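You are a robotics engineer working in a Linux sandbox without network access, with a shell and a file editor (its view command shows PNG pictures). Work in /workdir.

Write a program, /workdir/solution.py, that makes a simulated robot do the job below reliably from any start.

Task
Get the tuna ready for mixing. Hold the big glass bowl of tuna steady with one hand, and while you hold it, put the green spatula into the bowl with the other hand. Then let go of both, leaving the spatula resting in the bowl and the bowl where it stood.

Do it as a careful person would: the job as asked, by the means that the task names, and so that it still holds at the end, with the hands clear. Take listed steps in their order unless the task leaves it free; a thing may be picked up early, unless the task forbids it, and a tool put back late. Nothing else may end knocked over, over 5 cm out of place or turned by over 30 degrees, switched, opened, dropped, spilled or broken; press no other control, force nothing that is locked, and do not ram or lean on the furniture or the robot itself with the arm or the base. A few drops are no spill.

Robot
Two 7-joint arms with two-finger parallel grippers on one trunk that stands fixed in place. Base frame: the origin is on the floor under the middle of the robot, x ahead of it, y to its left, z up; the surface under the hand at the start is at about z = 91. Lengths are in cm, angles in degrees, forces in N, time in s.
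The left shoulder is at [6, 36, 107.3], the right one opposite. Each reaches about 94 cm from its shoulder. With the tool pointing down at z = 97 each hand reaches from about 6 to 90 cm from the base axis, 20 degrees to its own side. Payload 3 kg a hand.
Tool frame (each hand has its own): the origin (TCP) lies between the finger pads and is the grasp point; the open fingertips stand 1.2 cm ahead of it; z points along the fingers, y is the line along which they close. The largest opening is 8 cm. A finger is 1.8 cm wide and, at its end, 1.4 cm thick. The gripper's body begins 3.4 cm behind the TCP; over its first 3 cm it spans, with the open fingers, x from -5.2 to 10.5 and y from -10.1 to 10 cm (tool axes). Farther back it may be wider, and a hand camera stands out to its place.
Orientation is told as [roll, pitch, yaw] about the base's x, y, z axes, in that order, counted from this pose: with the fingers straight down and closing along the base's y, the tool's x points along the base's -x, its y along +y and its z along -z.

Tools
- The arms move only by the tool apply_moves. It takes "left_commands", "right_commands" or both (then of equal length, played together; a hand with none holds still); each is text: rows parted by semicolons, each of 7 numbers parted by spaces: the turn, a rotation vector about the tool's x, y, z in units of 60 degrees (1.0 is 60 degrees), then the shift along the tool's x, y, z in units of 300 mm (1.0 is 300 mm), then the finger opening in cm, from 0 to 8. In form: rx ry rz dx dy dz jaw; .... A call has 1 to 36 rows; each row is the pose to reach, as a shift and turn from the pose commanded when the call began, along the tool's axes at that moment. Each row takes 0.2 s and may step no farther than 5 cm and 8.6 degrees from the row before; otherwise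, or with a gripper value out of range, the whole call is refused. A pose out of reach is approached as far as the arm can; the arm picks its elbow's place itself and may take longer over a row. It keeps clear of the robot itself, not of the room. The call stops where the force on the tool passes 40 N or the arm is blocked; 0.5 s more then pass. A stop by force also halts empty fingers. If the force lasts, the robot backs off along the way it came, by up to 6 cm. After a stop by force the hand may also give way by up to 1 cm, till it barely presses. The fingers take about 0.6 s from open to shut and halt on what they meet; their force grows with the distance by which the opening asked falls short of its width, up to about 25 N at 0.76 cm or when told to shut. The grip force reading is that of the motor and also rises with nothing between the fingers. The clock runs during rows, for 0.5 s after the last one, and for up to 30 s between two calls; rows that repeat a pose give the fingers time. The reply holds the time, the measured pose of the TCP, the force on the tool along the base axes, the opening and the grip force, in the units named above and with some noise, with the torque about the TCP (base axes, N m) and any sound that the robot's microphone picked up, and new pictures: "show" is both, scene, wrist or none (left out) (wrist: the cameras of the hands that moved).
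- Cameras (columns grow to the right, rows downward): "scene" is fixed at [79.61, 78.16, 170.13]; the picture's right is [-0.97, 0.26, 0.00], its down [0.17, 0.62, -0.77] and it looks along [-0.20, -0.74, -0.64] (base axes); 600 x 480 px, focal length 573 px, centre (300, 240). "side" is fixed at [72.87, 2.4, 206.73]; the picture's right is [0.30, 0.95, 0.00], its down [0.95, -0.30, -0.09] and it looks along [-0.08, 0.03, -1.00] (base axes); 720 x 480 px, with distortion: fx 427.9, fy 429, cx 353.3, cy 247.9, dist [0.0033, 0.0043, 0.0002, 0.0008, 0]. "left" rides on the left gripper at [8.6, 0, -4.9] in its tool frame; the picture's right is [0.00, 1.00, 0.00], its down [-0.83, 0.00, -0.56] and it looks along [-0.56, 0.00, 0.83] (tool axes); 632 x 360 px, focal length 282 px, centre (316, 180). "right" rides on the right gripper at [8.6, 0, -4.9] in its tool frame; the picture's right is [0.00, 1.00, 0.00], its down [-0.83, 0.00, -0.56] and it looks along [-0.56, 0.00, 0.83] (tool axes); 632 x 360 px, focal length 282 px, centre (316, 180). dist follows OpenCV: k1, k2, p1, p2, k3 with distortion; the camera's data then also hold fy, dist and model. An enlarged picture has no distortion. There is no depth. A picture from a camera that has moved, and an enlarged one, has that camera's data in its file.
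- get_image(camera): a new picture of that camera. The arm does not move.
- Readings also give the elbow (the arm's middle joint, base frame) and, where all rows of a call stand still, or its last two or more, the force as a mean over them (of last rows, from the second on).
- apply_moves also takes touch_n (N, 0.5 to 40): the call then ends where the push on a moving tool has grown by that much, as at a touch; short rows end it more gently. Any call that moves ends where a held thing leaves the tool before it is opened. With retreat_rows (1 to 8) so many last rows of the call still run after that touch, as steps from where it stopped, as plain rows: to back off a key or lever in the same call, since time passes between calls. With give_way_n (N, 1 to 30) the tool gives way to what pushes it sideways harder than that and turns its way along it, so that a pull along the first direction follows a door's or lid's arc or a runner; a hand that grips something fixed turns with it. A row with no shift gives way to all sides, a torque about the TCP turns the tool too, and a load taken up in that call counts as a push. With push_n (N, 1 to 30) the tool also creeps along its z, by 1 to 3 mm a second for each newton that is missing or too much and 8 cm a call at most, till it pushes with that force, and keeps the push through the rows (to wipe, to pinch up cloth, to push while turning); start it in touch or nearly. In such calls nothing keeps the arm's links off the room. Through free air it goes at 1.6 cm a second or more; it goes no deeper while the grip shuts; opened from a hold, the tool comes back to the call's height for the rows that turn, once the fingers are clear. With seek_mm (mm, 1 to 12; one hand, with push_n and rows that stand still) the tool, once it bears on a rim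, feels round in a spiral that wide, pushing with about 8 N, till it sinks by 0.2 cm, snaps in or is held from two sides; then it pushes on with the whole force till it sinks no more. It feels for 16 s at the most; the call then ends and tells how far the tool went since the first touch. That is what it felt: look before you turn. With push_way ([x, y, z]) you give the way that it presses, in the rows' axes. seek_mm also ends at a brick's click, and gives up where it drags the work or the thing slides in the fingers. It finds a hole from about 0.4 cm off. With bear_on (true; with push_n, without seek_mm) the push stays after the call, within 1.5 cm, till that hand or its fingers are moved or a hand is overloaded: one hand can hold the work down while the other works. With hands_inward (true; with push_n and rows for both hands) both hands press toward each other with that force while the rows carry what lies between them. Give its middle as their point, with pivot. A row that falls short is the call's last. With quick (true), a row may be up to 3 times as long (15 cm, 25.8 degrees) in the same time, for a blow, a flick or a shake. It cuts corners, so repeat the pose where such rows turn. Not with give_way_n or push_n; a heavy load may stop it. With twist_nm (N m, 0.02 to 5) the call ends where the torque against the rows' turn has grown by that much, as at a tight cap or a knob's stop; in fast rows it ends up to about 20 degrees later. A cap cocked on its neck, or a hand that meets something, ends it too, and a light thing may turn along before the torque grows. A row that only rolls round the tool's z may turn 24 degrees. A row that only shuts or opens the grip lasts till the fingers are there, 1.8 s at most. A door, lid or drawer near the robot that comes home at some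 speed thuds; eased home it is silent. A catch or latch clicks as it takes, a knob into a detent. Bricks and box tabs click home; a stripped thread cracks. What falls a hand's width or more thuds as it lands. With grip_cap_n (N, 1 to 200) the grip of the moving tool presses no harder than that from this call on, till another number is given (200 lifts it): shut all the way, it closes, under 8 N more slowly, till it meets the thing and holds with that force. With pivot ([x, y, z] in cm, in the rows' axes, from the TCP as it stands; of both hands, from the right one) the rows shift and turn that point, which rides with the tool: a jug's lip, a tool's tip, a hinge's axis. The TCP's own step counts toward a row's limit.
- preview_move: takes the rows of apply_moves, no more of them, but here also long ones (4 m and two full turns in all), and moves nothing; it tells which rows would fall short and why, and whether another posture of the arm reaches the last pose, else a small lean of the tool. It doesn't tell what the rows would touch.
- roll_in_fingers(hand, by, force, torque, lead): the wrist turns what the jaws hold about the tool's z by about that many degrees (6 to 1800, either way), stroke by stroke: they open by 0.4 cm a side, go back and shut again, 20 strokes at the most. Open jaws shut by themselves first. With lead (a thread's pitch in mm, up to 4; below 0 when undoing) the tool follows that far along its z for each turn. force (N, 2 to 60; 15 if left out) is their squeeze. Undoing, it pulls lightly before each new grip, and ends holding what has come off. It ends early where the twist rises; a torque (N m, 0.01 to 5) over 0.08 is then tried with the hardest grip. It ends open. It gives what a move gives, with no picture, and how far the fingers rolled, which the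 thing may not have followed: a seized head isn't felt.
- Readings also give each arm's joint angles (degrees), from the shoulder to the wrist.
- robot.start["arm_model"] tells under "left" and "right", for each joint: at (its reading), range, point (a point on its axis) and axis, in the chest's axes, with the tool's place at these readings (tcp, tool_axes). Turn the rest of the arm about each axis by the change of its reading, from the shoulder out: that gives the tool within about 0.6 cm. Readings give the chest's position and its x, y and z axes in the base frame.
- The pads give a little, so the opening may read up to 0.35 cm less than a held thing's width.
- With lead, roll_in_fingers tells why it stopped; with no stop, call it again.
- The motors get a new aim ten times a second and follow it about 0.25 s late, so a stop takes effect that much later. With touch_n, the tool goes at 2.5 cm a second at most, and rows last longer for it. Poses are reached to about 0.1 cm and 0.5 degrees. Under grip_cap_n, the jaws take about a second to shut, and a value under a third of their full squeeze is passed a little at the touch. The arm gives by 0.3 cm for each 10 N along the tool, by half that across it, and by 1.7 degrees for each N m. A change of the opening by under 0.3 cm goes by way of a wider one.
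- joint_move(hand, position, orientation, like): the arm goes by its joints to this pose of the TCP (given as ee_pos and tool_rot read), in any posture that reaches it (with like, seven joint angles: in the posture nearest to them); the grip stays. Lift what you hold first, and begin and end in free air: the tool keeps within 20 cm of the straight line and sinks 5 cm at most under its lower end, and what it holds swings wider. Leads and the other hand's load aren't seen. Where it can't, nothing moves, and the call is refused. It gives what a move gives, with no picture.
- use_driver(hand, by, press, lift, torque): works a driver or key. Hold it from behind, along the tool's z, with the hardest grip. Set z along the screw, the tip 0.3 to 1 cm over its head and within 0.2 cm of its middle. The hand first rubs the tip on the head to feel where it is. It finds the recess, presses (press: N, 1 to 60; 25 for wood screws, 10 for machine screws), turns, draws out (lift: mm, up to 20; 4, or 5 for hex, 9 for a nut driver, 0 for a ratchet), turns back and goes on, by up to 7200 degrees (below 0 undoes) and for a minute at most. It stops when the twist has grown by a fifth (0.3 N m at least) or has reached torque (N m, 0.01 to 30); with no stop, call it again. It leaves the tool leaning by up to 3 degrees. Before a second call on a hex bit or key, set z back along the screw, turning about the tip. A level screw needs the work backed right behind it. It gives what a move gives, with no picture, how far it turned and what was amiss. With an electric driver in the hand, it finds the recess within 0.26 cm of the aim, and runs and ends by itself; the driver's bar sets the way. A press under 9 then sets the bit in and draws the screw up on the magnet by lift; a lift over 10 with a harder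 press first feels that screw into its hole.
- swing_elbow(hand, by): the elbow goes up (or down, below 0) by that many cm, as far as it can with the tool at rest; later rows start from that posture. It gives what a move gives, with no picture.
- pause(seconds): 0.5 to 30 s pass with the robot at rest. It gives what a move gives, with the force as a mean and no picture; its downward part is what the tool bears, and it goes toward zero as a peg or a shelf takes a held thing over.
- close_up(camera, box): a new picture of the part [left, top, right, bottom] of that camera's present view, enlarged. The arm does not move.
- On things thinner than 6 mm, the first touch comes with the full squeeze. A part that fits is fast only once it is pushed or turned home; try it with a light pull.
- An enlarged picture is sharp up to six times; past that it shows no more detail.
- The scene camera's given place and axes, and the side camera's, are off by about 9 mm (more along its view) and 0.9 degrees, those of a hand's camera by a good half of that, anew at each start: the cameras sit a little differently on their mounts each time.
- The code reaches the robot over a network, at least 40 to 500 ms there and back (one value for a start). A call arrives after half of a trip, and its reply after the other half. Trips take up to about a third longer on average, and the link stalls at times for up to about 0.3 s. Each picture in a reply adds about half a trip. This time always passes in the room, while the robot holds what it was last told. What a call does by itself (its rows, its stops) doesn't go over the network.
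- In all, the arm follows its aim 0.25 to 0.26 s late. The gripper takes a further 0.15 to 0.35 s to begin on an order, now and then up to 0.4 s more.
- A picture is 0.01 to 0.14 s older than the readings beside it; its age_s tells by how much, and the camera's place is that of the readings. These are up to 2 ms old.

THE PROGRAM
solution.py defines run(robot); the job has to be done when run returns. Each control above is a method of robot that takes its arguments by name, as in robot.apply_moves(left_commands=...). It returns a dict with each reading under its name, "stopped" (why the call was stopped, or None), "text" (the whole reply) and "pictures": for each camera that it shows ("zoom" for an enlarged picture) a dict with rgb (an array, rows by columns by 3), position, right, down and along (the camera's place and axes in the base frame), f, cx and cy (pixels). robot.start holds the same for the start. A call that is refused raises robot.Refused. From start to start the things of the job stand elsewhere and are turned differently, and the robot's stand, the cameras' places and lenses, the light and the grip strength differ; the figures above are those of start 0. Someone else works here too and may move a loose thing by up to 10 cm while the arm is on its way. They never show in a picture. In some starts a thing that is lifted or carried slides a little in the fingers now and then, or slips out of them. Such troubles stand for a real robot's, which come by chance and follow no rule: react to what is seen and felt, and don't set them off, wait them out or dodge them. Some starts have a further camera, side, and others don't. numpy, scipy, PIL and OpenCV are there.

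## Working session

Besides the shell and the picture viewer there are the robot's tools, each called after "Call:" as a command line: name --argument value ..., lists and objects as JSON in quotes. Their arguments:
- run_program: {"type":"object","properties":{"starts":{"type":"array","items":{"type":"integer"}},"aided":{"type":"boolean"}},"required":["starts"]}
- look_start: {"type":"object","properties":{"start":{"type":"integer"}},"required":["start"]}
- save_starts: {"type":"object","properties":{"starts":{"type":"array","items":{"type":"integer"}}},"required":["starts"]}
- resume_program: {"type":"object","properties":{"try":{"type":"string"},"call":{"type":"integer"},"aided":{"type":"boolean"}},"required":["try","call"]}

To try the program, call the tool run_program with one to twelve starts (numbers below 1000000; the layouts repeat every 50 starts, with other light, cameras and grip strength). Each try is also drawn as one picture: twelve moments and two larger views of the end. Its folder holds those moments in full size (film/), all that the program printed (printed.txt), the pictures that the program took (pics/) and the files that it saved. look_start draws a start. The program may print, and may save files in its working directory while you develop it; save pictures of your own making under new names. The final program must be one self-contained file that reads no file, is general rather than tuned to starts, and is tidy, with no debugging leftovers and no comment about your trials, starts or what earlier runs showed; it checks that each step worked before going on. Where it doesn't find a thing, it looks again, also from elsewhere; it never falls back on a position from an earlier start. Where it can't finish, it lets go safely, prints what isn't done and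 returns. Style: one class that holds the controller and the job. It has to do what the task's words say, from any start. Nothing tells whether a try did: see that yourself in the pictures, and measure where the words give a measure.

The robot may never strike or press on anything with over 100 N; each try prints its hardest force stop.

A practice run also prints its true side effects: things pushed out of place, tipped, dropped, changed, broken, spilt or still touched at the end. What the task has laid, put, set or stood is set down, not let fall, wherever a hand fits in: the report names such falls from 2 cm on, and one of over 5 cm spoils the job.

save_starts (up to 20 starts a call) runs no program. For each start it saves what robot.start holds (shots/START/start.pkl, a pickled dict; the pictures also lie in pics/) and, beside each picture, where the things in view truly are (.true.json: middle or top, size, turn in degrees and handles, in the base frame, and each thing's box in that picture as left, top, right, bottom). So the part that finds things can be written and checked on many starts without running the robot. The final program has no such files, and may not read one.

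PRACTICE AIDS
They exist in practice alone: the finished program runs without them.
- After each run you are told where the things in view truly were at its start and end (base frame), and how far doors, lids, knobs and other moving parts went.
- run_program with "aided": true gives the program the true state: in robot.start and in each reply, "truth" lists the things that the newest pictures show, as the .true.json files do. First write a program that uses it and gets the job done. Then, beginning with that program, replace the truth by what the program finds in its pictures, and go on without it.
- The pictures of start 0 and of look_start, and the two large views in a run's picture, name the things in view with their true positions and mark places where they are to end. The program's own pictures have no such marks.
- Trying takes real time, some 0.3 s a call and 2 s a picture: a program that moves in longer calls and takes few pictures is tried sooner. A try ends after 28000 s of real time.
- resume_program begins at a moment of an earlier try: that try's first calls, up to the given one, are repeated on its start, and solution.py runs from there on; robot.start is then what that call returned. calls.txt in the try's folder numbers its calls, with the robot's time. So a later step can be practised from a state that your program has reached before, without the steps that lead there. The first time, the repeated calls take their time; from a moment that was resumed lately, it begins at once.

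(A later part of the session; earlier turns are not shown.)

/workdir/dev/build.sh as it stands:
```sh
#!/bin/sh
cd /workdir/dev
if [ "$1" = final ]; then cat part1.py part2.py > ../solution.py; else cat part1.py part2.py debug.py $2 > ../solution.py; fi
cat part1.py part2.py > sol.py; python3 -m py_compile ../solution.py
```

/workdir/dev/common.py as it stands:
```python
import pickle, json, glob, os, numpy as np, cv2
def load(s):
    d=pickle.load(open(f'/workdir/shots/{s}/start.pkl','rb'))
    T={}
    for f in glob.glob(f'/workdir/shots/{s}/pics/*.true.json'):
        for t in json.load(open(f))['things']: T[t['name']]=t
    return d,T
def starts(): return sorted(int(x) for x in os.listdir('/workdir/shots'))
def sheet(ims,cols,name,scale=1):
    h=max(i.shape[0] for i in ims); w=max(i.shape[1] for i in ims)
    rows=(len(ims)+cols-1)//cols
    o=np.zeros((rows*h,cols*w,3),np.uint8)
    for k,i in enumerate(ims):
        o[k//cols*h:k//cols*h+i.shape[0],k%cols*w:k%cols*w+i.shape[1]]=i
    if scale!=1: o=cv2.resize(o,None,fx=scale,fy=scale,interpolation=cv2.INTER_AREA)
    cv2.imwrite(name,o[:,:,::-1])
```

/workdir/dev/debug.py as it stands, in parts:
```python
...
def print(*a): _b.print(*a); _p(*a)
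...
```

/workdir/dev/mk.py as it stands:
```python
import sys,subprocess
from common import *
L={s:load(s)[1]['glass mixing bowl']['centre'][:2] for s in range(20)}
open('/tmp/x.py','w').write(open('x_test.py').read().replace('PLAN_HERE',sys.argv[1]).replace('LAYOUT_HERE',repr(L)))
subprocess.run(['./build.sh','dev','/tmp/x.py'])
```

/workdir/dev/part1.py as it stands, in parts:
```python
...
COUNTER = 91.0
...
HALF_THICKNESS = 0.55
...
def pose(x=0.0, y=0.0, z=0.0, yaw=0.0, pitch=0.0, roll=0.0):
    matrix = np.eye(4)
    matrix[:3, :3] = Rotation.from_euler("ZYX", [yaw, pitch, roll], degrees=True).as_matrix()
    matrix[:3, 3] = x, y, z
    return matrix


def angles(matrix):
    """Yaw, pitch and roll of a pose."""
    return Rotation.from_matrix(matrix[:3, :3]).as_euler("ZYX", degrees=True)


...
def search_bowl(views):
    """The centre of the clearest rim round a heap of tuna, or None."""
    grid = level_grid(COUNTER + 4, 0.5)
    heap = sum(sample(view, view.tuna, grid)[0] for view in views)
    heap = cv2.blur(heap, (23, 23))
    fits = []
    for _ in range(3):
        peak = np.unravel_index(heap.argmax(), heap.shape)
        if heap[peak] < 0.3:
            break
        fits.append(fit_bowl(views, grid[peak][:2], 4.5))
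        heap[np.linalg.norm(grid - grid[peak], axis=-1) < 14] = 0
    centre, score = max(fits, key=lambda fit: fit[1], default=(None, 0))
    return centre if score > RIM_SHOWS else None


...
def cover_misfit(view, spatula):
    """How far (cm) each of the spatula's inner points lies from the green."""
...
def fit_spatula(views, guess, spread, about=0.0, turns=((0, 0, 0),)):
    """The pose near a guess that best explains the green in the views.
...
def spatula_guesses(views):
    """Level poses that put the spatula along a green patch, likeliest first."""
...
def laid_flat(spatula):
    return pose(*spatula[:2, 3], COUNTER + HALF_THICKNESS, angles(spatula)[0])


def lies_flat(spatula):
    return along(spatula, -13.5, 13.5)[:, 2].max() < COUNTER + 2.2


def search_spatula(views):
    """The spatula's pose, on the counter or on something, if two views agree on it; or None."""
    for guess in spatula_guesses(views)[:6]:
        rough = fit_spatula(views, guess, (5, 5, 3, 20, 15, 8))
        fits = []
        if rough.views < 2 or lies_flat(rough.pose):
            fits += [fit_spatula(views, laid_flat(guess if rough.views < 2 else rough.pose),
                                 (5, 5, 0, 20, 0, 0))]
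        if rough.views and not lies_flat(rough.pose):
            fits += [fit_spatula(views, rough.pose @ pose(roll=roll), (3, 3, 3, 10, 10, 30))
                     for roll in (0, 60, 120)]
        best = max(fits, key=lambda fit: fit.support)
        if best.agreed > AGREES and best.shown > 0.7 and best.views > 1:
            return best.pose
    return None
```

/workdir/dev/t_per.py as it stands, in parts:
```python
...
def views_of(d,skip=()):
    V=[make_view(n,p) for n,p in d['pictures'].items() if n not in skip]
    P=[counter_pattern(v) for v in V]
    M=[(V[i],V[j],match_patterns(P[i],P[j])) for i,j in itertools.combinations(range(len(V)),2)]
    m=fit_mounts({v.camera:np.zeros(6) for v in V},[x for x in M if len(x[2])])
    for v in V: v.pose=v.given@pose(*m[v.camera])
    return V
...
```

```bash
cd /workdir/dev; sed -n 401,800p part2.py
```

```text
            bumps = sum(np.linalg.norm((spatula @ option.grip)[:2, 3] - bump) < 2.5 for bump in self.bumps)
            option.cost += (taking_cost(option.hand, option.grip, way, self.bowl, self.counter, other)
                            + SNAG_COST * self.snags.count(option.name) + BUMP_COST * bumps)
        options = sorted(options, key=lambda option: option.cost)[:12]
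        for option in options:
            if not self.holder and option.direct and not can_carry(option.hand, option.grip, way[2], self.bowl):
                option.cost += DETOUR_COST
        for option in sorted(options, key=lambda option: option.cost):
            hand, poses = option.hand, way @ option.grip
            steps = [] if self.holder else [(OTHER[hand], park_pose(OTHER[hand]))]
            steps += [(hand, step) for step in (spatula_outlook(hand, poses[0]), *poses)]
            if np.isfinite(option.cost) and self.can_follow(steps):
                return option
        self.release_bowl()
        raise RuntimeError("no hand can get at the spatula")

    def pick_up(self, option):
        """Takes the spatula, looking at it anew at each stage of the approach, and lifts it clear."""
        hand, grip, flat = option.hand, option.grip, lies_flat(self.spatula)
        if not self.holder:
            self.park(OTHER[hand])
        self.move(hand, spatula_outlook(hand, upright(self.spatula) @ grip), jaw=OPEN)
        self.refine_spatula([hand, *self.fixed_cameras])
        self.snags.append(option.name)
        self.move(hand, raised(upright(self.spatula) @ grip, 8), speed=2.5)
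        self.feel_way(hand, raised(upright(self.spatula) @ grip, 4))
        self.refine_spatula([hand, *self.fixed_cameras] if flat else None)
        if flat:
            self.lower_to_counter(hand, self.spatula @ grip)
            self.refine_spatula([hand])
        else:
            self.feel_way(hand, raised(upright(self.spatula) @ grip, -0.4))
        self.set_jaws(hand, 0, rows=6)
        if not self.grips(hand, *HANDLE_WIDTH):
            raise RuntimeError("the fingers didn't close on the handle")
        self.grip_name, self.grip_uses = self.snags.pop(), 0
        self.carrier, self.grip = hand, np.linalg.inv(upright(self.spatula)) @ self.pose(hand)
        way = lift_way(self.bowl, upright(self.spatula)) @ self.grip
        self.move(hand, way[1], speed=1)
        self.check_grip([hand] if flat else None)
        if not self.holder:
            self.move(hand, way[2], speed=2)
            self.check_grip([hand])

    def get_ready(self):
        """Brings the spatula before the bowl and takes hold of the bowl with the other hand."""
        hand, holder = self.carrier, OTHER[self.carrier]
        self.grip_uses += 1
        options = placings(hand, self.bowl, self.grip, hold_options(holder, self.bowl))
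        for placing in options[:6] if self.grip_uses <= 3 else []:
            hold, rest = hold_pose(self.bowl, *placing.hold), rest_pose(self.bowl, *placing.rest)
            way = self.way_to(before_bowl(self.bowl, rest))
            if way.room > CARRY_ROOM and self.can_follow(
                    [(hand, step) for step in way.poses[8::8]]
                    + [(holder, bowl_outlook(holder, hold)), (holder, hold),
                       (hand, raised(rest, 2.5) @ self.grip), (hand, rest @ self.grip)]):
                self.follow(hand, way.poses, speed=2.5)
                self.take_hold(holder, placing.hold)
                return
        self.snags.append(self.grip_name)
        self.lay_aside()
        raise RuntimeError("the spatula had to be laid aside for another grip")

    def take_hold(self, hand, way):
        """Pinches the bowl's rim, looking at it anew at each stage of the approach."""
        self.move(hand, bowl_outlook(hand, hold_pose(self.bowl, *way)), jaw=OPEN)
        self.refine_bowl([hand, *self.fixed_cameras])
        self.move(hand, hold_pose(self.bowl, *way) @ pose(z=4.5), speed=2.5)
        self.refine_bowl([hand, *self.fixed_cameras])
        self.feel_way(hand, hold_pose(self.bowl, *way))
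        self.refine_bowl([hand, *self.fixed_cameras])
        self.move(hand, hold_pose(self.bowl, *way), speed=0.3)
        self.set_jaws(hand, 0, force=20, rows=9)
        self.holder = hand
        self.check_hold()

    def put_in_bowl(self):
        """Slides the blade in over the rim, lets it sink on the tuna and lays the handle on the rim."""
        hand = self.carrier
        self.check_grip()
        if not over_bowl(self.bowl, self.in_hand()):
            self.move(hand, before_bowl(self.bowl, self.best_rest()) @ self.grip, speed=1.5)
            self.check_hold()
        self.feel_way(hand, raised(self.best_rest(), 2.5) @ self.grip, force=5)
        self.check_grip()
        rest = self.best_rest() @ self.grip
        self.move(hand, raised(rest, 1.2), speed=0.4, touch=4)
        self.check_hold()
        self.set_jaws(hand, 0, force=3, rows=10)
        self.move(hand, raised(rest, -0.7), speed=0.2, touch=2)
        self.check_hold()
        self.carrier, self.set_down = None, True
        self.withdraw(hand)

    def best_rest(self):
        """The spatula's pose in the bowl that best suits its heading and the grip as it now is."""
        rest = rest_options(self.carrier, self.bowl, self.grip)
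        gaps = gap(arm_balls(self.holder, self.pose(self.holder)), arm_balls(self.carrier, rest.poses))
        cost = rest.cost + crowding(gaps) + abs(wrapped(rest.ways[:, 0] + 180 - angles(self.in_hand())[0])) / 5
        if not np.isfinite(cost).any():
            raise RuntimeError("the spatula has slid too far in the fingers")
        return rest_pose(self.bowl, *rest.ways[cost.argmin()])

    def release_bowl(self):
        if self.holder:
            hand, self.holder = self.holder, None
            self.withdraw(hand)

    # ---- putting things right

    def lay_aside(self):
        """Sets the carried spatula down on the bare counter, where it is easy to take.

        If it droops in the fingers, its tip goes down first and the hand lowers it round that.
        """
        if not self.carrier:
            return
        hand = self.carrier
        self.check_grip()
        steps = letting_down(self.grip)
        grips = grip_options(self.bowl, {other: hold_options(other, self.bowl) for other in HANDS})[:4]
        for spot in aside_spots(hand, steps[-1], self.in_hand(), self.bowl, self.counter, grips)[:12]:
            down = raised(spot, 0.5) @ steps
            way = self.way_to(raised(down[0], CARRY_HEIGHT) @ np.linalg.inv(self.grip))
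            if way.room > CARRY_ROOM and self.can_follow([(hand, step) for step in (*way.poses[8::8], down[-1])]):
                self.follow(hand, way.poses, speed=2.5)
                self.follow(hand, [self.pose(hand), *down], speed=0.5, touch=3)
                self.put_down()
                return
        raise RuntimeError("there is no free spot for the spatula")

    def put_down(self):
        """Lowers the carried spatula to the counter, or on what is in the way, and lets go."""
        if self.carrier:
            hand, now = self.carrier, self.pose(self.carrier)
            self.move(hand, raised(now, COUNTER + 1.6 - now[2, 3]), speed=0.3, touch=3)
            self.carrier = None
            self.withdraw(hand)

    def free_hands(self):
        """After a step that failed, lifts the spatula clear and gets empty hands out of the way."""
        if self.holder and not self.grips(self.holder, *RIM_WIDTH):
            self.holder = None
        if self.carrier and not self.grips(self.carrier, *HANDLE_WIDTH):
            self.carrier = None
            self.snags.append(self.grip_name)
        if self.carrier:
            for step in lift_way(self.bowl, self.in_hand())[1:] @ self.grip:
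                self.move(self.carrier, step, speed=1.5)
        for hand in HANDS:
            if hand not in (self.holder, self.carrier) and self.jaws[hand] < 8:
                try:
                    self.withdraw(hand)
                except RuntimeError:
                    self.release_bowl()
                    self.withdraw(hand)

    def give_up(self):
        for step in (self.free_hands, self.release_bowl, self.lay_aside, self.put_down, self.free_hands):
            try:
                step()
            except (RuntimeError, self.robot.Refused) as trouble:
                print(f"While letting go: {trouble}")
        if self.set_down:
            print("Not done: the spatula was set down, but it wasn't seen to rest in the bowl.")
        else:
            print("Not done: the spatula hasn't been set down in the bowl.")

    # ---- checks

    def grips(self, hand, thinnest, thickest):
        return self.jaws[hand] == 0 and thinnest < self.readings[f"{hand}_gripper_width"] < thickest

    def check_hold(self):
        if not self.grips(self.holder, *RIM_WIDTH):
            raise RuntimeError("the fingers don't hold the bowl's rim")

    def check_grip(self, cameras=None):
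        """Finds how the spatula now sits in the fingers; a narrow grip has it on edge."""
        narrow = self.grips(self.carrier, 0, 1.5)
        on_edge = pose(roll=90 if narrow else 0)
        hinge = np.array((-1, 0, 0) if narrow else (0, 1, 0))
        fit = fit_spatula(self.look(cameras, learn=False), self.in_hand() @ on_edge,
                          spread=(1, 0.3, 0.3, *np.where(hinge, 15, 2)),
                          about=self.grip[0, 3], turns=np.outer(DROOPS, hinge))
        if fit.agreed < 0.7:
            raise RuntimeError("the spatula isn't where it should be in the fingers")
        self.grip = on_edge @ np.linalg.inv(fit.pose) @ self.pose(self.carrier)

    def refine_bowl(self, cameras):
        centre, score = fit_bowl(self.look(cameras), self.bowl, 2)
        if score < RIM_SHOWS:
            raise RuntimeError("the bowl is no longer where it was seen")
        self.bowl = centre

    def refine_spatula(self, cameras):
        spread = (0.5, 2, 0, 8, 0, 0) if lies_flat(self.spatula) else (1, 1, 1, 4, 4, 8)
        fit = fit_spatula(self.look(cameras), self.spatula, spread)
        shift, turn = difference(upright(fit.pose), upright(self.spatula))
        if fit.agreed < AGREES or shift > 2 or turn > 12:
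            raise RuntimeError("the spatula is no longer where it was seen")
        self.spatula = fit.pose

    # ---- looking

    def look(self, cameras=None, learn=True):
        views = [make_view(camera, self.robot.get_image(camera=camera)["pictures"][camera])
                 for camera in cameras or self.mounts]
        return self.learn(views) if learn else self.corrected(views)

    def learn(self, views):
        """Refines the cameras' mounts from the counter's pattern in new views."""
        for view in self.corrected(views):
            if view.camera in self.fixed_cameras and len(self.patterns) >= 8:
                continue
            pattern = counter_pattern(view)
            found = [(view, other, match_patterns(pattern, known)) for other, known in self.patterns
                     if view.camera in HANDS or other.camera != view.camera]
            found.sort(key=lambda match: -len(match[2]))
            self.matches += [match for match in found[:4] if len(match[2]) >= 6]
            if len(self.patterns) < 8:
                self.patterns.append((view, pattern))
        if self.matches:
            self.mounts = fit_mounts(self.mounts, self.matches)
        return self.corrected(views)

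    def corrected(self, views):
        for view in views:
            view.pose = view.given @ pose(*self.mounts[view.camera])
        return views

    def survey(self, views):
        """Finds what no hand has; while a thing is missing, free hands look from other places."""
        free = [hand for hand in HANDS if hand not in (self.holder, self.carrier)]
        visited = []
        while missing := self.locate(views):
            glimpses = spatula_guesses(views)[:1] if missing == "spatula" else []
            places = [point[:2] for guess in glimpses for point in along(guess, 0, 12)]
            outlooks = [(hand, outlook_on(hand, place)) for place in (*places, *SEARCH_PLACES)
                        for hand in sorted(free, key=lambda hand: -SIDE[hand] * place[1])]
            for hand in free:
                self.park(hand)
            for hand, outlook in outlooks:
                if (all(difference(outlook, earlier)[0] > 8 for earlier in visited)
                        and self.can_follow([(hand, outlook)])):
                    break
            else:
                raise RuntimeError(f"can't find the {missing}")
            visited.append(outlook)
            self.move(hand, outlook)
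            views = [view for view in views if view.camera in HANDS][-4:] + self.look([hand])
            self.park(hand)
            views += self.look(self.fixed_cameras)

    def locate(self, views):
        """Notes where the things are that no hand has, or tells which of them doesn't show."""
        bowl = self.bowl if self.holder else search_bowl(views)
        if bowl is None:
            return "bowl"
        if not self.carrier:
            spatula = search_spatula(views)
            if spatula is None:
                return "spatula"
            self.spatula, self.counter = spatula, counter_map(views, spatula)
        self.bowl = bowl
        return None

    # ---- moving

    def pose(self, hand):
        roll, pitch, yaw = self.readings[f"{hand}_tool_rot"]
        return pose(*self.readings[f"{hand}_ee_pos"], yaw, pitch, roll)

    def yaw(self, hand):
        """The hand's yaw, with the whole turns that its last joint implies."""
        now = self.pose(hand)
        rough = easy_yaw(hand, now) + SIDE[hand] * (self.readings[f"{hand}_joint angles"][6] + 45)
        return rough + wrapped(angles(now)[0] - rough)

    def in_hand(self):
        """The pose of the carried spatula."""
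        return self.pose(self.carrier) @ np.linalg.inv(self.grip)

    def rows(self, hand, poses):
        """Poses as the text of a command; the turn goes on smoothly past half a turn."""
        relative = np.linalg.inv(self.pose(hand)) @ np.array(poses)
        rows, last = [], np.zeros(3)
        for step in relative:
            turn = Rotation.from_matrix(step[:3, :3]).as_rotvec(degrees=True)
            other_way = turn * (1 - 360 / max(np.linalg.norm(turn), 1e-9))
            last = min((turn, other_way), key=lambda option: np.linalg.norm(option - last))
            numbers = [*(TOOL_AXES @ last / 60), *(TOOL_AXES @ step[:3, 3] / 30), self.jaws[hand]]
            rows.append(" ".join(f"{number:.4f}" for number in numbers))
        return "; ".join(rows)

    def can_follow(self, steps):
        """Asks the robot whether its arms can go through (hand, pose) steps, one after the other."""
        tracks = {hand: [self.pose(hand)] for hand in HANDS}
        for hand, goal in steps:
            start_yaw = self.yaw(hand) if len(tracks[hand]) == 1 else None
            way = way_between(hand, tracks[hand][-1], goal, np.linspace(0, 1, 9), start_yaw)
            turn = 8 * difference(way[0], way[1])[1]
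            for step in way[[8] if turn < 60 else [4, 8] if turn < 120 else [2, 4, 6, 8]]:
                tracks[hand].append(step)
                tracks[OTHER[hand]].append(tracks[OTHER[hand]][-1])
        try:
            reply = self.robot.preview_move(
                **{f"{hand}_commands": self.rows(hand, tracks[hand][1:]) for hand in HANDS})
        except self.robot.Refused:
            return True
        return "fall short" not in reply["text"]

    def command(self, hand, poses, **options):
        reply = self.robot.apply_moves(**{f"{hand}_commands": self.rows(hand, poses)}, **options)
        self.readings.update(reply)
        if self.carrier and not self.grips(self.carrier, *HANDLE_WIDTH):
            raise RuntimeError("the spatula has slipped out of the fingers")
        return reply["stopped"]

    def follow(self, hand, way, speed=3.5, touch=None):
        """Goes through closely spaced poses at `speed` cm a row, starting and ending gently.

        With `touch`, it tells whether the hand got to the end without meeting that force.
        """
        steps = [max(shift / speed, turn / min(7, 2.5 * speed), 1e-6)
                 for shift, turn in map(difference, way[:-1], way[1:])]
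        marks = np.r_[0, np.cumsum(steps)]
        ramp = [0.3, 0.7] if marks[-1] > 3 and not touch else []
        paces = np.r_[ramp, np.ones(int(np.ceil(marks[-1] - 2 * sum(ramp)))), ramp[::-1]]
        poses = []
        for place in np.interp(np.cumsum(paces) / paces.sum() * marks[-1], marks, np.arange(len(way))):
            i = min(int(place), len(way) - 2)
            step = np.linalg.inv(way[i]) @ way[i + 1]
            part = pose(*(step[:3, 3] * (place - i)))
            part[:3, :3] = Rotation.from_rotvec(
                Rotation.from_matrix(step[:3, :3]).as_rotvec() * (place - i)).as_matrix()
            poses.append(way[i] @ part)
        for chunk in np.array_split(np.array(poses), (len(poses) - 1) // 24 + 1):
            stopped = self.command(hand, chunk, **({"touch_n": touch} if touch else {}))
            if stopped and touch:
                return False
            shift, turn = difference(self.pose(hand), chunk[-1])
            if stopped or shift > 2 or turn > 6:
                raise RuntimeError(f"the {hand} arm didn't get where it was sent ({stopped})")
        return True

    def move(self, hand, goal, speed=3.5, jaw=None, touch=None):
        if jaw is not None:
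            self.jaws[hand] = jaw
        way = way_between(hand, self.pose(hand), goal, np.linspace(0, 1, 13), self.yaw(hand))
        return self.follow(hand, way, speed, touch)

    def feel_way(self, hand, goal, force=3):
        """A slow move through what should be free air."""
        if not self.move(hand, goal, speed=0.5, touch=force):
            self.bumped(hand)

    def bumped(self, hand):
        self.bumps.append(self.pose(hand)[:2, 3])
        raise RuntimeError(f"the {hand} hand met something on its way")

    def way_to(self, spatula):
        hand = self.carrier
        return carry_way(hand, self.grip, self.in_hand(), spatula, self.bowl,
                         self.pose(OTHER[hand]), self.yaw(hand))

    def lower_to_counter(self, hand, goal):
        """Brings the open fingertips just over the counter; only at the very end may they touch."""
        self.feel_way(hand, raised(goal, 1))
        self.move(hand, goal, speed=0.2, touch=2.5)
        if self.pose(hand)[2, 3] > goal[2, 3] + 0.4:
            self.bumped(hand)

    def set_jaws(self, hand, opening, force=200, rows=5):
        self.jaws[hand] = opening
        self.command(hand, [self.pose(hand)] * rows, grip_cap_n=force)

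    def withdraw(self, hand):
        """Opens the fingers, draws them out upward and parks the hand."""
        if self.jaws[hand] < OPEN - 1:
            self.set_jaws(hand, OPEN - 1)
        now = self.pose(hand)
        if now[2, 3] < COUNTER + 22:
            self.move(hand, now @ pose(z=3), speed=1)
            self.move(hand, way_out(hand, self.pose(hand), self.pose(OTHER[hand])), speed=2.5)
        self.park(hand)

    def park(self, hand):
        if difference(self.pose(hand), park_pose(hand))[0] > 1 or self.jaws[hand] < 8:
            self.move(hand, park_pose(hand), jaw=8.0)


def run(robot):
    TunaJob(robot).run()
```

```bash
cd /workdir/dev; cat debug.py; cat x_test.py; cat t_per.py
```

```text
# ================= development logging =================
import time as _time, traceback as _tb, builtins as _b
np.set_printoptions(precision=2, suppress=True, linewidth=250)
_LOG = open('log.txt', 'w')
def _p(*a): _b.print(*a, file=_LOG, flush=True)
def print(*a): _b.print(*a); _p(*a)
class _Spy:
    def __init__(s, r):
        s.r = r; s.start = r.start; s.Refused = r.Refused; s.T = {}; s.n = 0; s.t = 0; s.low = (0, 0, 999); s.see(r.start)
        if NO_SIDE:
            s.start = dict(r.start); s.start['pictures'] = {k: v for k, v in r.start['pictures'].items() if k != 'side'}
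    def see(s, o):
        s.t = o.get('time', s.t)
        for t in o.get('truth', []):
            if t['name'] in ('glass mixing bowl', 'green spatula'):
                old = s.T.get(t['name']); s.T[t['name']] = t
    def __getattr__(s, k):
        def f(**a):
            s.n += 1
            try: o = getattr(s.r, k)(**a)
            except s.r.Refused as e: _p('   REFUSED', k, e); raise
            s.see(o)
            for h in HANDS:
                e = o.get(h + '_elbow')
                if e is not None and e[2] < s.low[2]: s.low = e
            if k == 'preview_move' and 'every row is in reach' not in o['text']: _p('   preview', o['text'][:400])
            if k == 'apply_moves':
                extra = [l for l in o['text'].split('\n') if not l.startswith(('left_', 'right_', 'chest', 'time', 'left joints', 'right joints')) and 'changed by as much' not in l and not l.startswith('stops so far')]
                if extra: _p('   call', s.n, 't', s.t, extra)
            return o
        return f
def _sp(T): return np.r_[T[:3, 3], angles(T)]
class Dev(TunaJob):
    def tr(s, n):
        t = s.robot.T.get(n); return t and (t['centre'], t['yaw'], t['tilt'])
    def log(s, *a): _p('[%d %.0fs]' % (s.robot.n, s.robot.t), *a)
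    def hand(s, h): return h, _sp(s.pose(h)), 'w', s.readings[h + '_gripper_width'], s.readings[h + '_grip_force'], 'F', s.readings[h + '_ft_force'], 'M', s.readings[h + '_torque']
    def survey(s, v):
        super().survey(v); s.log('survey bowl', s.bowl, s.tr('glass mixing bowl'), 'spat', _sp(s.spatula), s.tr('green spatula'))
    def locate(s, v):
        m = super().locate(v)
        if m: s.log('missing', m, [x.camera for x in v])
        return m
    def refine_bowl(s, v):
        try: super().refine_bowl(v)
        finally: s.log('bowl', s.bowl, s.tr('glass mixing bowl'))
    def refine_spatula(s, v):
        try: super().refine_spatula(v)
        finally: s.log('spat', _sp(s.spatula), s.tr('green spatula'), 'agreed %.2f' % _LAST[0].agreed)
    def check_grip(s, *a):
        try: super().check_grip(*a)
        finally: s.log('grip', _sp(s.grip), 'spat', _sp(s.in_hand()), s.tr('green spatula'), 'agreed %.2f' % _LAST[0].agreed)
    def choose_grip(s):
        p = super().choose_grip(); s.log('option', p.name, round(float(p.cost), 1)); return p
    def take_hold(s, h, w):
        s.log('hold', h, w, 'spat', _sp(s.in_hand())); super().take_hold(h, w)
    def feel_way(s, h, goal, **k):
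        try: super().feel_way(h, goal, **k)
        except RuntimeError: s.log('met', *s.hand(h), 'goal', _sp(goal)); raise
    def lay_aside(s):
        s.log('lay aside'); super().lay_aside()
    def set_jaws(s, h, o, **k):
        s.log('before jaws', o, k, *s.hand(h)) if s.carrier == h or (s.set_down and s.holder and h != s.holder) else None
        super().set_jaws(h, o, **k)
        if (s.carrier == h or s.set_down) and s.robot.T and TRUTH_LOOK: s.robot.get_image(camera=h); s.log('   true', s.tr('green spatula'))
        elif o == 0: s.log('jaws', o, *s.hand(h), s.readings[h + '_joint angles'])
_LAST = [None]; _fit = fit_spatula
def fit_spatula(*a, **k):
    _LAST[0] = _fit(*a, **k); return _LAST[0]
NO_SIDE = False; TRUTH_LOOK = True; JOB = Dev
def run(robot):
    t = _time.process_time(); j = JOB(_Spy(robot)); j.run(); _p('cpu %.1f' % (_time.process_time() - t), 'lowest elbow', j.robot.low)

_KEYS = {}
_PLAN = PLAN_HERE
_LAYOUT = LAYOUT_HERE
class Test(Dev):
    def __init__(s, robot):
        b = robot.T['glass mixing bowl']['centre'][:2]
        k = min(_LAYOUT, key=lambda k: np.hypot(*np.subtract(_LAYOUT[k], b)))
        s.todo = list(_PLAN.get(k, []))
        if s.due('noside'): robot.start = dict(robot.start); robot.start['pictures'] = {c: v for c, v in robot.start['pictures'].items() if c != 'side'}
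        super().__init__(robot)
    def due(s, name):
        if name in s.todo: s.todo.remove(name); _p('INJECT', name); return True
    def drop(s):
        h = s.carrier; s.jaws[h] = 3.5
        s.readings.update(s.robot.apply_moves(**{h + '_commands': s.rows(h, [s.pose(h)] * 5)})); s.jaws[h] = 0
        s.command(h, [s.pose(h)] * 5)
    def choose_grip(s):
        o = super().choose_grip()
        if s.due('spat_early'): s.spatula = pose(6, -5) @ s.spatula @ pose(yaw=15)
        return o
    def refine_spatula(s, c):
        super().refine_spatula(c)
        if s.due('spat_late'): s.spatula = s.spatula @ pose(1, 3)
    def get_ready(s):
        if s.due('bowl_early'): s.bowl = s.bowl + [-4, 8]
        if s.due('drop_carry'):
            P = placings(s.carrier, s.bowl, s.grip, hold_options(OTHER[s.carrier], s.bowl))[0]
            s.follow(s.carrier, s.way_to(before_bowl(s.bowl, rest_pose(s.bowl, *P.rest))).poses[:24], speed=2.5); s.drop()
        super().get_ready()
    def refine_bowl(s, c):
        super().refine_bowl(c)
        if s.due('bowl_late'): s.bowl = s.bowl + [2.5, 3]
    def put_in_bowl(s):
        if s.due('drop_wait'): s.drop()
        for name, share in (('drop_third', .3), ('drop_half', .55), ('drop_in', .9)):
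            if s.due(name):
                s.check_grip()
                w = way_between(s.carrier, s.pose(s.carrier), raised(s.best_rest(), 2.5) @ s.grip, np.linspace(0, share, 9), s.yaw(s.carrier))
                s.follow(s.carrier, w, speed=1); s.drop()
        if s.due('droop'):
            s.set_jaws(s.carrier, 0, force=4, rows=8); s.set_jaws(s.carrier, 0, rows=4)
        if s.due('give_up'): s.give_up(); raise SystemExit
        super().put_in_bowl()
JOB = Test
from common import *
import sys,time
from part1 import *
np.set_printoptions(precision=2,suppress=True,linewidth=200)
def views_of(d,skip=()):
    V=[make_view(n,p) for n,p in d['pictures'].items() if n not in skip]
    P=[counter_pattern(v) for v in V]
    M=[(V[i],V[j],match_patterns(P[i],P[j])) for i,j in itertools.combinations(range(len(V)),2)]
    m=fit_mounts({v.camera:np.zeros(6) for v in V},[x for x in M if len(x[2])])
    for v in V: v.pose=v.given@pose(*m[v.camera])
    return V
if __name__=='__main__':
  for skip in ((),('side',)):
    EB=[];ES=[];SC=[];TT=[]
    for s in starts():
        d,T=load(s); t=time.time(); V=views_of(d,skip)
        C=np.array(T['glass mixing bowl']['centre'][:2]); sp=T['green spatula']
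        c=search_bowl(V); f=search_spatula(V); TT.append(time.time()-t)
        sc=fit_bowl(V,C,1)[1]; false=max(fit_bowl(V,C+o,2.5)[1] for o in ([7,0],[0,7],[-7,0],[0,-7]))
        SC.append((sc,false))
        eb=np.linalg.norm(c-C) if c is not None else 99
        es=(np.linalg.norm(f[:3,3]-sp['centre']),abs(wrapped(angles(f)[0]-sp['yaw']))) if f is not None else (99,99)
        EB.append(eb);ES.append(es)
        if eb>.8 or es[0]>.9 or es[1]>2: print(s,skip,'bowl %.2f score %.2f false %.2f'%(eb,sc,false),'spat',np.array(es))
    print('bowl',np.percentile(EB,[50,90,100]),'spat',np.percentile(ES,[50,90,100],axis=0).T,'score',np.percentile(SC,[0,10,50,100],axis=0).T,'time',np.percentile(TT,[50,100]))
```

```bash
cd /workdir/dev; timeout 560 python3 t_per.py; python3 mk.py "{11:['noside'],12:['noside'],3:['noside'],7:['noside'],15:['noside'],18:['noside']}"
```

```text
65 () bowl 0.77 score 4.30 false 0.45 spat [1.03 0.1 ]
106 () bowl 0.81 score 5.73 false 0.53 spat [0.76 0.01]
bowl [0.3  0.54 0.81] spat [[0.32 0.57 1.03]
 [0.33 0.9  1.22]] score [[3.07 3.4  4.5  5.93]
 [0.33 0.38 0.45 0.61]] time [0.93 1.16]
1 ('side',) bowl 0.59 score 2.97 false 0.38 spat [99 99]
2 ('side',) bowl 0.28 score 4.50 false 0.39 spat [99 99]
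4 ('side',) bowl 0.48 score 4.89 false 0.52 spat [  0.97 176.74]
6 ('side',) bowl 0.43 score 3.43 false 0.49 spat [99 99]
9 ('side',) bowl 0.42 score 2.98 false 0.49 spat [99 99]
10 ('side',) bowl 0.18 score 3.65 false 0.47 spat [99 99]
12 ('side',) bowl 0.20 score 5.16 false 0.41 spat [99 99]
51 ('side',) bowl 0.45 score 2.16 false 0.59 spat [99 99]
52 ('side',) bowl 0.11 score 3.50 false 0.35 spat [99 99]
54 ('side',) bowl 0.16 score 3.17 false 0.50 spat [99 99]
56 ('side',) bowl 0.36 score 4.51 false 0.53 spat [99 99]
59 ('side',) bowl 0.44 score 4.20 false 0.48 spat [99 99]
60 ('side',) bowl 0.18 score 3.35 false 0.53 spat [99 99]
61 ('side',) bowl 0.20 score 3.77 false 0.60 spat [99 99]
65 ('side',) bowl 0.71 score 3.32 false 0.48 spat [1.12 0.09]
101 ('side',) bowl 0.18 score 2.72 false 0.46 spat [99 99]
102 ('side',) bowl 0.06 score 4.03 false 0.46 spat [99 99]
104 ('side',) bowl 0.17 score 4.72 false 0.43 spat [99 99]
106 ('side',) bowl 0.92 score 4.81 false 0.56 spat [3.39 0.68]
109 ('side',) bowl 0.42 score 4.27 false 0.45 spat [99 99]
110 ('side',) bowl 0.06 score 3.84 false 0.60 spat [99 99]
bowl [0.31 0.67 0.92] spat [[  0.48  99.    99.  ]
 [  0.63  99.   176.74]] score [[1.96 2.79 3.61 5.16]
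 [0.34 0.39 0.46 0.65]] time [0.58 1.35]
```

```bash
cd /workdir/dev; cat > t_ns.py <<'EOF'
from t_per import *
import part1
for s in map(int,sys.argv[1:]):
    d,T=load(s); V=views_of(d,('side',)); sp=T['green spatula']
    print(s,'true',sp['centre'],sp['yaw'])
    true=pose(*sp['centre'][:2],COUNTER+HALF_THICKNESS,sp['yaw'])
    def rep(tag,f):
        print('  ',tag,np.r_[f.pose[:3,3],angles(f.pose)],'agreed %.2f shown %.2f views %d support %.2f'%(f.agreed,f.shown,f.views,f.support),
          [(v.camera,round((cover_misfit(v,f.pose)<.4).mean(),2),[len(l) for l in v.outlines]) for v in V])
    rep('true',fit_spatula(V,true,(5,5,0,20,0,0)))
    for g in spatula_guesses(V)[:6]:
        r=fit_spatula(V,g,(5,5,3,20,15,8)); rep('rough',r)
        rep(' flat',fit_spatula(V,laid_flat(g if r.views<2 else r.pose),(5,5,0,20,0,0)))
    f=search_spatula(V); print('  found',None if f is None else np.r_[f[:3,3],angles(f)])
EOF
python3 t_ns.py 4 106; ls shots 2>/dev/null | head -2; ls ../shots/4/ ../shots/4/pics
```

```text
4 true [43.0, 25.4, 91.5] -166.0
   true [  42.59   25.15   91.55 -166.18    0.      0.  ] agreed 1.00 shown 0.99 views 1 support 1.69 [('scene', np.float64(0.99), [252]), ('right', np.float64(0.45), [46, 244]), ('left', np.float64(0.25), [155])]
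   rough [  42.61   25.13   91.58 -166.01   -0.22    0.25] agreed 1.00 shown 0.99 views 1 support 1.69 [('scene', np.float64(0.99), [252]), ('right', np.float64(0.45), [46, 244]), ('left', np.float64(0.25), [155])]
    flat [  42.59   25.15   91.55 -166.18    0.      0.  ] agreed 1.00 shown 0.99 views 1 support 1.69 [('scene', np.float64(0.99), [252]), ('right', np.float64(0.45), [46, 244]), ('left', np.float64(0.25), [155])]
   rough [  42.61   25.13   91.58 -166.     -0.23    0.24] agreed 1.00 shown 0.99 views 1 support 1.69 [('scene', np.float64(0.99), [252]), ('right', np.float64(0.45), [46, 244]), ('left', np.float64(0.25), [155])]
    flat [  42.59   25.15   91.55 -166.18    0.      0.  ] agreed 1.00 shown 0.99 views 1 support 1.69 [('scene', np.float64(0.99), [252]), ('right', np.float64(0.45), [46, 244]), ('left', np.float64(0.25), [155])]
   rough [  42.61   25.13   91.58 -166.     -0.23    0.24] agreed 1.00 shown 0.99 views 1 support 1.69 [('scene', np.float64(0.99), [252]), ('right', np.float64(0.45), [46, 244]), ('left', np.float64(0.25), [155])]
    flat [  42.59   25.15   91.55 -166.18    0.      0.  ] agreed 1.00 shown 0.99 views 1 support 1.69 [('scene', np.float64(0.99), [252]), ('right', np.float64(0.45), [46, 244]), ('left', np.float64(0.25), [155])]
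   rough [  42.61   25.13   91.58 -166.01   -0.22    0.24] agreed 1.00 shown 0.99 views 1 support 1.69 [('scene', np.float64(0.99), [252]), ('right', np.float64(0.45), [46, 244]), ('left', np.float64(0.25), [155])]
    flat [  42.59   25.15   91.55 -166.18    0.      0.  ] agreed 1.00 shown 0.99 views 1 support 1.69 [('scene', np.float64(0.99), [252]), ('right', np.float64(0.45), [46, 244]), ('left', np.float64(0.25), [155])]
   rough [44.01 24.8  92.27 25.86 12.64 -2.51] agreed 0.90 shown 0.95 views 2 support 1.40 [('scene', np.float64(0.77), [252]), ('right', np.float64(0.59), [46, 244]), ('left', np.float64(0.34), [155])]
    flat [43.23 25.52 91.55 21.42  0.    0.  ] agreed 0.88 shown 0.74 views 1 support 1.18 [('scene', np.float64(0.73), [252]), ('right', np.float64(0.5), [46, 244]), ('left', np.float64(0.29), [155])]
   rough [44.01 24.8  92.27 25.83 12.63 -2.46] agreed 0.90 shown 0.95 views 2 support 1.39 [('scene', np.float64(0.77), [252]), ('right', np.float64(0.58), [46, 244]), ('left', np.float64(0.34), [155])]
    flat [43.23 25.52 91.55 21.42  0.    0.  ] agreed 0.88 shown 0.74 views 1 support 1.18 [('scene', np.float64(0.73), [252]), ('right', np.float64(0.5), [46, 244]), ('left', np.float64(0.29), [155])]
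  found [ 42.89  24.76  92.21  17.26   5.88 115.79]
106 true [37.1, 2.1, 91.5] -78.0
   true [ 37.44   2.73  91.55 -77.67   0.     0.  ] agreed 1.00 shown 1.00 views 1 support 1.44 [('scene', np.float64(1.0), [253]), ('right', np.float64(0.0), [56]), ('left', np.float64(0.44), [78])]
   rough [ 37.52   2.71  91.64 -78.16   0.75  -2.41] agreed 1.00 shown 1.00 views 1 support 1.44 [('scene', np.float64(1.0), [253]), ('right', np.float64(0.0), [56]), ('left', np.float64(0.44), [78])]
    flat [ 37.44   2.73  91.55 -77.68   0.     0.  ] agreed 1.00 shown 1.00 views 1 support 1.44 [('scene', np.float64(1.0), [253]), ('right', np.float64(0.0), [56]), ('left', np.float64(0.44), [78])]
   rough [ 37.52   2.71  91.64 -78.16   0.75  -2.41] agreed 1.00 shown 1.00 views 1 support 1.44 [('scene', np.float64(1.0), [253]), ('right', np.float64(0.0), [56]), ('left', np.float64(0.44), [78])]
    flat [ 37.44   2.73  91.55 -77.68   0.     0.  ] agreed 1.00 shown 1.00 views 1 support 1.44 [('scene', np.float64(1.0), [253]), ('right', np.float64(0.0), [56]), ('left', np.float64(0.44), [78])]
   rough [ 39.67   4.88  94.92 -79.87   2.97  -1.7 ] agreed 0.99 shown 0.99 views 1 support 1.28 [('scene', np.float64(0.99), [253]), ('right', np.float64(0.0), [56]), ('left', np.float64(0.31), [78])]
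    flat [ 38.05   3.17  91.55 -81.87   0.     0.  ] agreed 0.79 shown 0.44 views 0 support 0.83 [('scene', np.float64(0.86), [253]), ('right', np.float64(0.0), [56]), ('left', np.float64(0.44), [78])]
   rough [ 39.56   4.74  94.76 -79.7    2.77  -1.76] agreed 1.00 shown 0.98 views 1 support 1.29 [('scene', np.float64(0.98), [253]), ('right', np.float64(0.0), [56]), ('left', np.float64(0.32), [78])]
    flat [ 37.44   2.74  91.55 -77.69   0.     0.  ] agreed 1.00 shown 1.00 views 1 support 1.44 [('scene', np.float64(1.0), [253]), ('right', np.float64(0.0), [56]), ('left', np.float64(0.44), [78])]
   rough [ 41.89   8.07  98.6  -78.98   1.93   0.92] agreed 1.00 shown 0.94 views 1 support 0.94 [('scene', np.float64(0.94), [253]), ('right', np.float64(0.0), [56]), ('left', np.float64(0.0), [78])]
    flat [ 39.05   6.08  91.55 -62.78   0.     0.  ] agreed 0.46 shown 0.00 views 0 support 0.05 [('scene', np.float64(0.21), [253]), ('right', np.float64(0.0), [56]), ('left', np.float64(0.02), [78])]
   rough [ 41.92   7.94  98.59 -79.05   2.06   0.83] agreed 1.00 shown 0.93 views 1 support 0.93 [('scene', np.float64(0.93), [253]), ('right', np.float64(0.0), [56]), ('left', np.float64(0.0), [78])]
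    flat [ 39.7    3.35  91.55 -65.03   0.     0.  ] agreed 0.54 shown 0.00 views 0 support 0.13 [('scene', np.float64(0.34), [253]), ('right', np.float64(0.0), [56]), ('left', np.float64(0.09), [78])]
  found [ 38.75   4.21  93.59 -78.68   1.63 116.27]
../shots/4/:
pics
start.pkl

../shots/4/pics:
000_left.json
000_left.png
000_left.true.json
000_right.json
000_right.png
000_right.true.json
000_scene.json
000_scene.png
000_scene.true.json
000_side.json
000_side.png
000_side.true.json
```

```bash
cd /workdir/dev; cp part1.py old/part1_f.py; cp part2.py old/part2_f.py; python3 - <<'EOF'
s=open('part1.py').read()
old='''    for guess in spatula_guesses(views)[:6]:
        rough = fit_spatula(views, guess, (5, 5, 3, 20, 15, 8))
        fits = []
        if'''
new='''    fits = []
    for guess in spatula_guesses(views)[:6]:
        rough = fit_spatula(views, guess, (5, 5, 3, 20, 15, 8))
        if'''
assert old in s
s=s.replace(old,new)
old='''        best = max(fits, key=lambda fit: fit.support)
        if best.agreed'''
new='''        best = max(fits, key=lambda fit: fit.support + 0.15 * lies_flat(fit.pose))
        if best.agreed'''
assert old in s
s=s.replace(old,new)
open('part1.py','w').write(s)
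EOF
timeout 560 python3 t_per.py; cat t_fit5.py; ls cases | head -50
```

```text
65 () bowl 0.77 score 4.30 false 0.45 spat [1.03 0.1 ]
106 () bowl 0.81 score 5.73 false 0.53 spat [0.76 0.01]
bowl [0.3  0.54 0.81] spat [[0.32 0.57 1.03]
 [0.33 0.9  1.22]] score [[3.07 3.4  4.5  5.93]
 [0.33 0.38 0.45 0.61]] time [0.97 1.26]
1 ('side',) bowl 0.59 score 2.97 false 0.38 spat [99 99]
2 ('side',) bowl 0.28 score 4.50 false 0.39 spat [99 99]
4 ('side',) bowl 0.48 score 4.89 false 0.52 spat [99 99]
6 ('side',) bowl 0.43 score 3.43 false 0.49 spat [99 99]
9 ('side',) bowl 0.42 score 2.98 false 0.49 spat [99 99]
10 ('side',) bowl 0.18 score 3.65 false 0.47 spat [99 99]
12 ('side',) bowl 0.20 score 5.16 false 0.41 spat [99 99]
51 ('side',) bowl 0.45 score 2.16 false 0.59 spat [99 99]
52 ('side',) bowl 0.11 score 3.50 false 0.35 spat [99 99]
54 ('side',) bowl 0.16 score 3.17 false 0.50 spat [99 99]
56 ('side',) bowl 0.36 score 4.51 false 0.53 spat [99 99]
59 ('side',) bowl 0.44 score 4.20 false 0.48 spat [99 99]
60 ('side',) bowl 0.18 score 3.35 false 0.53 spat [99 99]
61 ('side',) bowl 0.20 score 3.77 false 0.60 spat [99 99]
65 ('side',) bowl 0.71 score 3.32 false 0.48 spat [1.12 0.09]
101 ('side',) bowl 0.18 score 2.72 false 0.46 spat [99 99]
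102 ('side',) bowl 0.06 score 4.03 false 0.46 spat [99 99]
104 ('side',) bowl 0.17 score 4.72 false 0.43 spat [99 99]
106 ('side',) bowl 0.92 score 4.81 false 0.56 spat [99 99]
109 ('side',) bowl 0.42 score 4.27 false 0.45 spat [99 99]
110 ('side',) bowl 0.06 score 3.84 false 0.60 spat [99 99]
bowl [0.31 0.67 0.92] spat [[ 0.48 99.   99.  ]
 [ 0.63 99.   99.  ]] score [[1.96 2.79 3.61 5.16]
 [0.34 0.39 0.46 0.65]] time [0.65 1.59]
from common import *
import sys,pickle,importlib
sys.path.insert(0,'old')
P=importlib.import_module(sys.argv[1]); globals().update({k:v for k,v in vars(P).items() if not k.startswith('_')})
import part1
np.set_printoptions(precision=2,suppress=True,linewidth=200)
rng=np.random.default_rng(0); E={'hand':[],'all':[],'noside':[],'spat':[]}
for f in sorted(glob.glob('cases/02*.pkl')):
    for c in pickle.load(open(f,'rb')):
        if c['kind'] not in('grip','spat') or not c['name'] or c['truth'][2]>90: continue
        for v in c['views']: v.to_green=v.to_green.astype(np.float32)
        cen,yaw,tilt=c['truth']; hand=c['name'].split("'")[1]
        T=min((pose(*cen[:2],cen[2]+.05*(tilt==0),yaw,s*tilt) for s in (1,-1)),key=lambda T: sum(np.minimum(abs(part1.outline_misfit(v,T,thinned(np.vstack(v.outlines),100))),1).mean() for v in c['views'] if v.outlines))
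        if c['kind']=='spat':
            if tilt: continue
            g=T@pose(rng.normal()*.2,rng.normal()*.3,0,rng.normal()*1); fit=fit_spatula(c['views'],g,(.5,2,0,8,0,0))
            d=np.linalg.inv(T@pose(-6.3))@fit.pose@pose(-6.3); E['spat'].append(np.r_[d[:3,3],angles(d),1-fit.agreed]); continue
        for kind in (['hand'] if len(c['views'])==1 else ['hand','noside']):
            V=[v for v in c['views'] if v.camera==hand or kind!='hand' and v.camera!='side']
            g=T@pose(-6.3)@pose(rng.normal()*.3,0,rng.normal()*.1,0,rng.choice([0,-5,-12]))@pose(6.3)
            fit=fit_spatula(V,g,(1,.3,.3,2,15,2),-6.3,np.outer(DROOPS,(0,1,0)))
            d=np.linalg.inv(T@pose(-6.3))@fit.pose@pose(-6.3); e=np.r_[d[:3,3],angles(d),1-fit.agreed]; E[kind].append(e)
            if abs(e[4])>4 or fit.agreed<.8: print(c['run'],c['n'],c['name'],kind,c['truth'],e)
for k,e in E.items():
    if e: print(k,len(e),np.percentile(abs(np.array(e)),[50,90,100],axis=0).T.round(2).tolist())
008_start1.pkl
008_start11.pkl
008_start3.pkl
008_start7.pkl
010_start11.pkl
010_start19.pkl
010_start57.pkl
010_start8.pkl
011_start0.pkl
011_start10.pkl
011_start11.pkl
011_start12.pkl
011_start2.pkl
011_start4.pkl
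011_start5.pkl
011_start6.pkl
011_start7.pkl
011_start9.pkl
012_start6.pkl
013_start0.pkl
013_start10.pkl
013_start11.pkl
013_start2.pkl
013_start4.pkl
013_start5.pkl
013_start7.pkl
013_start9.pkl
014_start12.pkl
014_start13.pkl
014_start14.pkl
014_start15.pkl
014_start16.pkl
014_start17.pkl
014_start18.pkl
014_start7.pkl
017_start55.pkl
021_start8.pkl
022_start1.pkl
022_start11.pkl
022_start14.pkl
022_start16.pkl
022_start17.pkl
022_start19.pkl
022_start5.pkl
022_start53.pkl
022_start56.pkl
022_start6.pkl
022_start7.pkl
023_start55.pkl
024_start100.pkl
```

```bash
cd /workdir/dev; python3 mk.py "{k:['noside'] for k in range(20)}"; tail -c 300 ../solution.py
```

```text
are, 9), s.yaw(s.carrier))
                s.follow(s.carrier, w, speed=1); s.drop()
        if s.due('droop'):
            s.set_jaws(s.carrier, 0, force=4, rows=8); s.set_jaws(s.carrier, 0, rows=4)
        if s.due('give_up'): s.give_up(); raise SystemExit
        super().put_in_bowl()
JOB = Test
```

Call:
run_program --starts '[154]' --aided true

```text
start 154: the program ran to its end; ended at 108 s after 62 calls; force stops 0; side effects: none; picture: runs/027_start154/film.png
truly, at the start (base frame, cm): glass mixing bowl middle [63.7, -8.1, 96.3], turned 85.0 degrees; green spatula middle [43.0, 25.4, 91.5], turned -166.0 degrees; pepper mill middle [67.8, -38.8, 94.1], turned -17.0 degrees; mayonnaise spoon middle [70.0, 37.0, 91.9], turned -82.0 degrees; head of the pepper mill middle [63.6, -52.4, 94.1], turned to 0.0 degrees (shut 0.0, open 360.0)
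truly, at the end (base frame, cm): glass mixing bowl middle [63.7, -8.2, 96.3], turned 85.0 degrees; green spatula middle [63.8, -1.8, 99.6], turned -90.0 degrees; grind nut of the pepper mill middle [62.6, -55.6, 94.1], turned to 135.0 degrees (shut 0.0, open 270.0); head of the pepper mill middle [63.6, -52.4, 94.1], turned to 0.0 degrees (shut 0.0, open 360.0)
truly, parts that move: head of the pepper mill turns from 0 (shut) to 360 (open) degrees: 0 at the start, 0 to 0 on the way, 0 at the end; grind nut of the pepper mill turns from 0 (shut) to 270 (open) degrees: 135 at the start, 135 to 135 on the way, 135 at the end; top base unit drawer slides from 0 (shut) to 475 (open) mm: 0 at the start, 0 to 0 on the way, 0 at the end
Done: the spatula rests in the bowl and both hands are clear.
```

```bash
cd /workdir; cat runs/027_start154/log.txt | cut -c1-230
```

```text
INJECT noside
[0 0s] missing spatula ['scene', 'right', 'left']
[7 14s] survey bowl [63.81 -8.06] ([63.7, -8.1, 96.3], 85.0, 0) spat [  42.98   25.2    91.55 -166.89    0.      0.  ] ([43.0, 25.4, 91.5], -166.0, 0)
[8 14s] option ('left', 20.3, (10, 0)) 0.2
[11 26s] spat [  43.05   25.37   91.55 -166.26    0.      0.  ] ([43.0, 25.4, 91.5], -166.0, 0) agreed 1.00
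[15 32s] spat [  43.01   25.36   91.55 -166.12    0.      0.  ] ([43.0, 25.4, 91.5], -166.0, 0) agreed 1.00
[18 37s] spat [  42.95   25.41   91.55 -166.26    0.      0.  ] ([43.0, 25.4, 91.5], -166.0, 0) agreed 1.00
[19 40s] jaws 0 left [  49.22   26.97   92.39 -166.    -10.3    -0.2 ] w 2.03 20.8 F [-0.5, 0.5, -0.2] M [0.01, 0.0, 0.02] [54.1, 0.1, -43.5, 140.9, 5.5, 48.5, -159.4]
[21 41s] grip [ -6.44   0.07   0.83  -0.25 -10.92  -0.18] spat [  42.99   25.51   93.38 -165.75    0.72   -0.02] ([43.0, 25.5, 93.4], -166.0, 1) agreed 1.00
[23 44s] grip [ -6.45   0.05   0.86  -0.04 -10.98  -0.2 ] spat [  43.01   25.43  104.02 -165.86    0.78   -0.  ] ([43.1, 25.4, 104.0], -166.0, 1) agreed 1.00
[25 49s] hold right [-70   0   0] spat [ 63.81  17.95 114.17 -90.36  19.98   0.01]
[28 53s] bowl [63.75 -8.12] ([63.7, -8.1, 96.3], 85.0, 0)
[31 56s] bowl [63.81 -8.24] ([63.7, -8.1, 96.3], 85.0, 0)
[34 59s] bowl [63.87 -8.24] ([63.7, -8.1, 96.3], 85.0, 0)
[36 65s] jaws 0 right [ 68.01 -19.38 101.09  19.5    0.4   14.2 ] w 0.52 21.1 F [-0.4, 2.2, 1.2] M [0.15, 0.18, -0.28] [20.6, 21.0, -10.4, 99.3, 19.7, 64.0, -18.0]
[39 65s] grip [ -6.48   0.1    0.82  -0.04 -11.47  -0.21] spat [ 63.75  17.94 114.18 -90.38  20.47  -0.08] ([63.8, 18.0, 114.2], -90.0, 20) agreed 1.00
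[45 78s] grip [ -6.48   0.07   0.85   0.11 -11.91  -1.25] spat [ 63.83  -1.48 102.73 -89.77  20.41   1.17] ([63.9, -1.4, 102.8], -90.0, 20) agreed 1.00
[46 81s] before jaws 0 {'force': 3, 'rows': 10} left [ 63.94   4.31 104.41 -90.1    8.2   -1.5 ] w 2.03 20.9 F [1.2, 1.1, -1.9] M [0.02, -0.01, 0.0]
[48 84s]    true ([63.9, -1.1, 100.6], -90.0, 27)
[49 86s] before jaws 5.0 {} left [ 63.96   4.22 103.42 -90.1    8.2   -1.5 ] w 2.08 3.2 F [-0.1, 0.0, 0.4] M [-0.01, -0.01, 0.0]
[51 88s]    true ([63.8, -1.8, 99.7], -90.0, 26)
[56 99s]    true ([63.8, -1.8, 99.6], -90.0, 26)
[62 107s] survey bowl [63.69 -8.31] ([63.7, -8.2, 96.3], 85.0, 0) spat [  63.89   -2.     99.61  -90.47   25.59 -178.37] ([63.8, -1.8, 99.6], -90.0, 26)
Done: the spatula rests in the bowl and both hands are clear.
cpu 13.2 lowest elbow [21.56, 21.6, 131.92]
```

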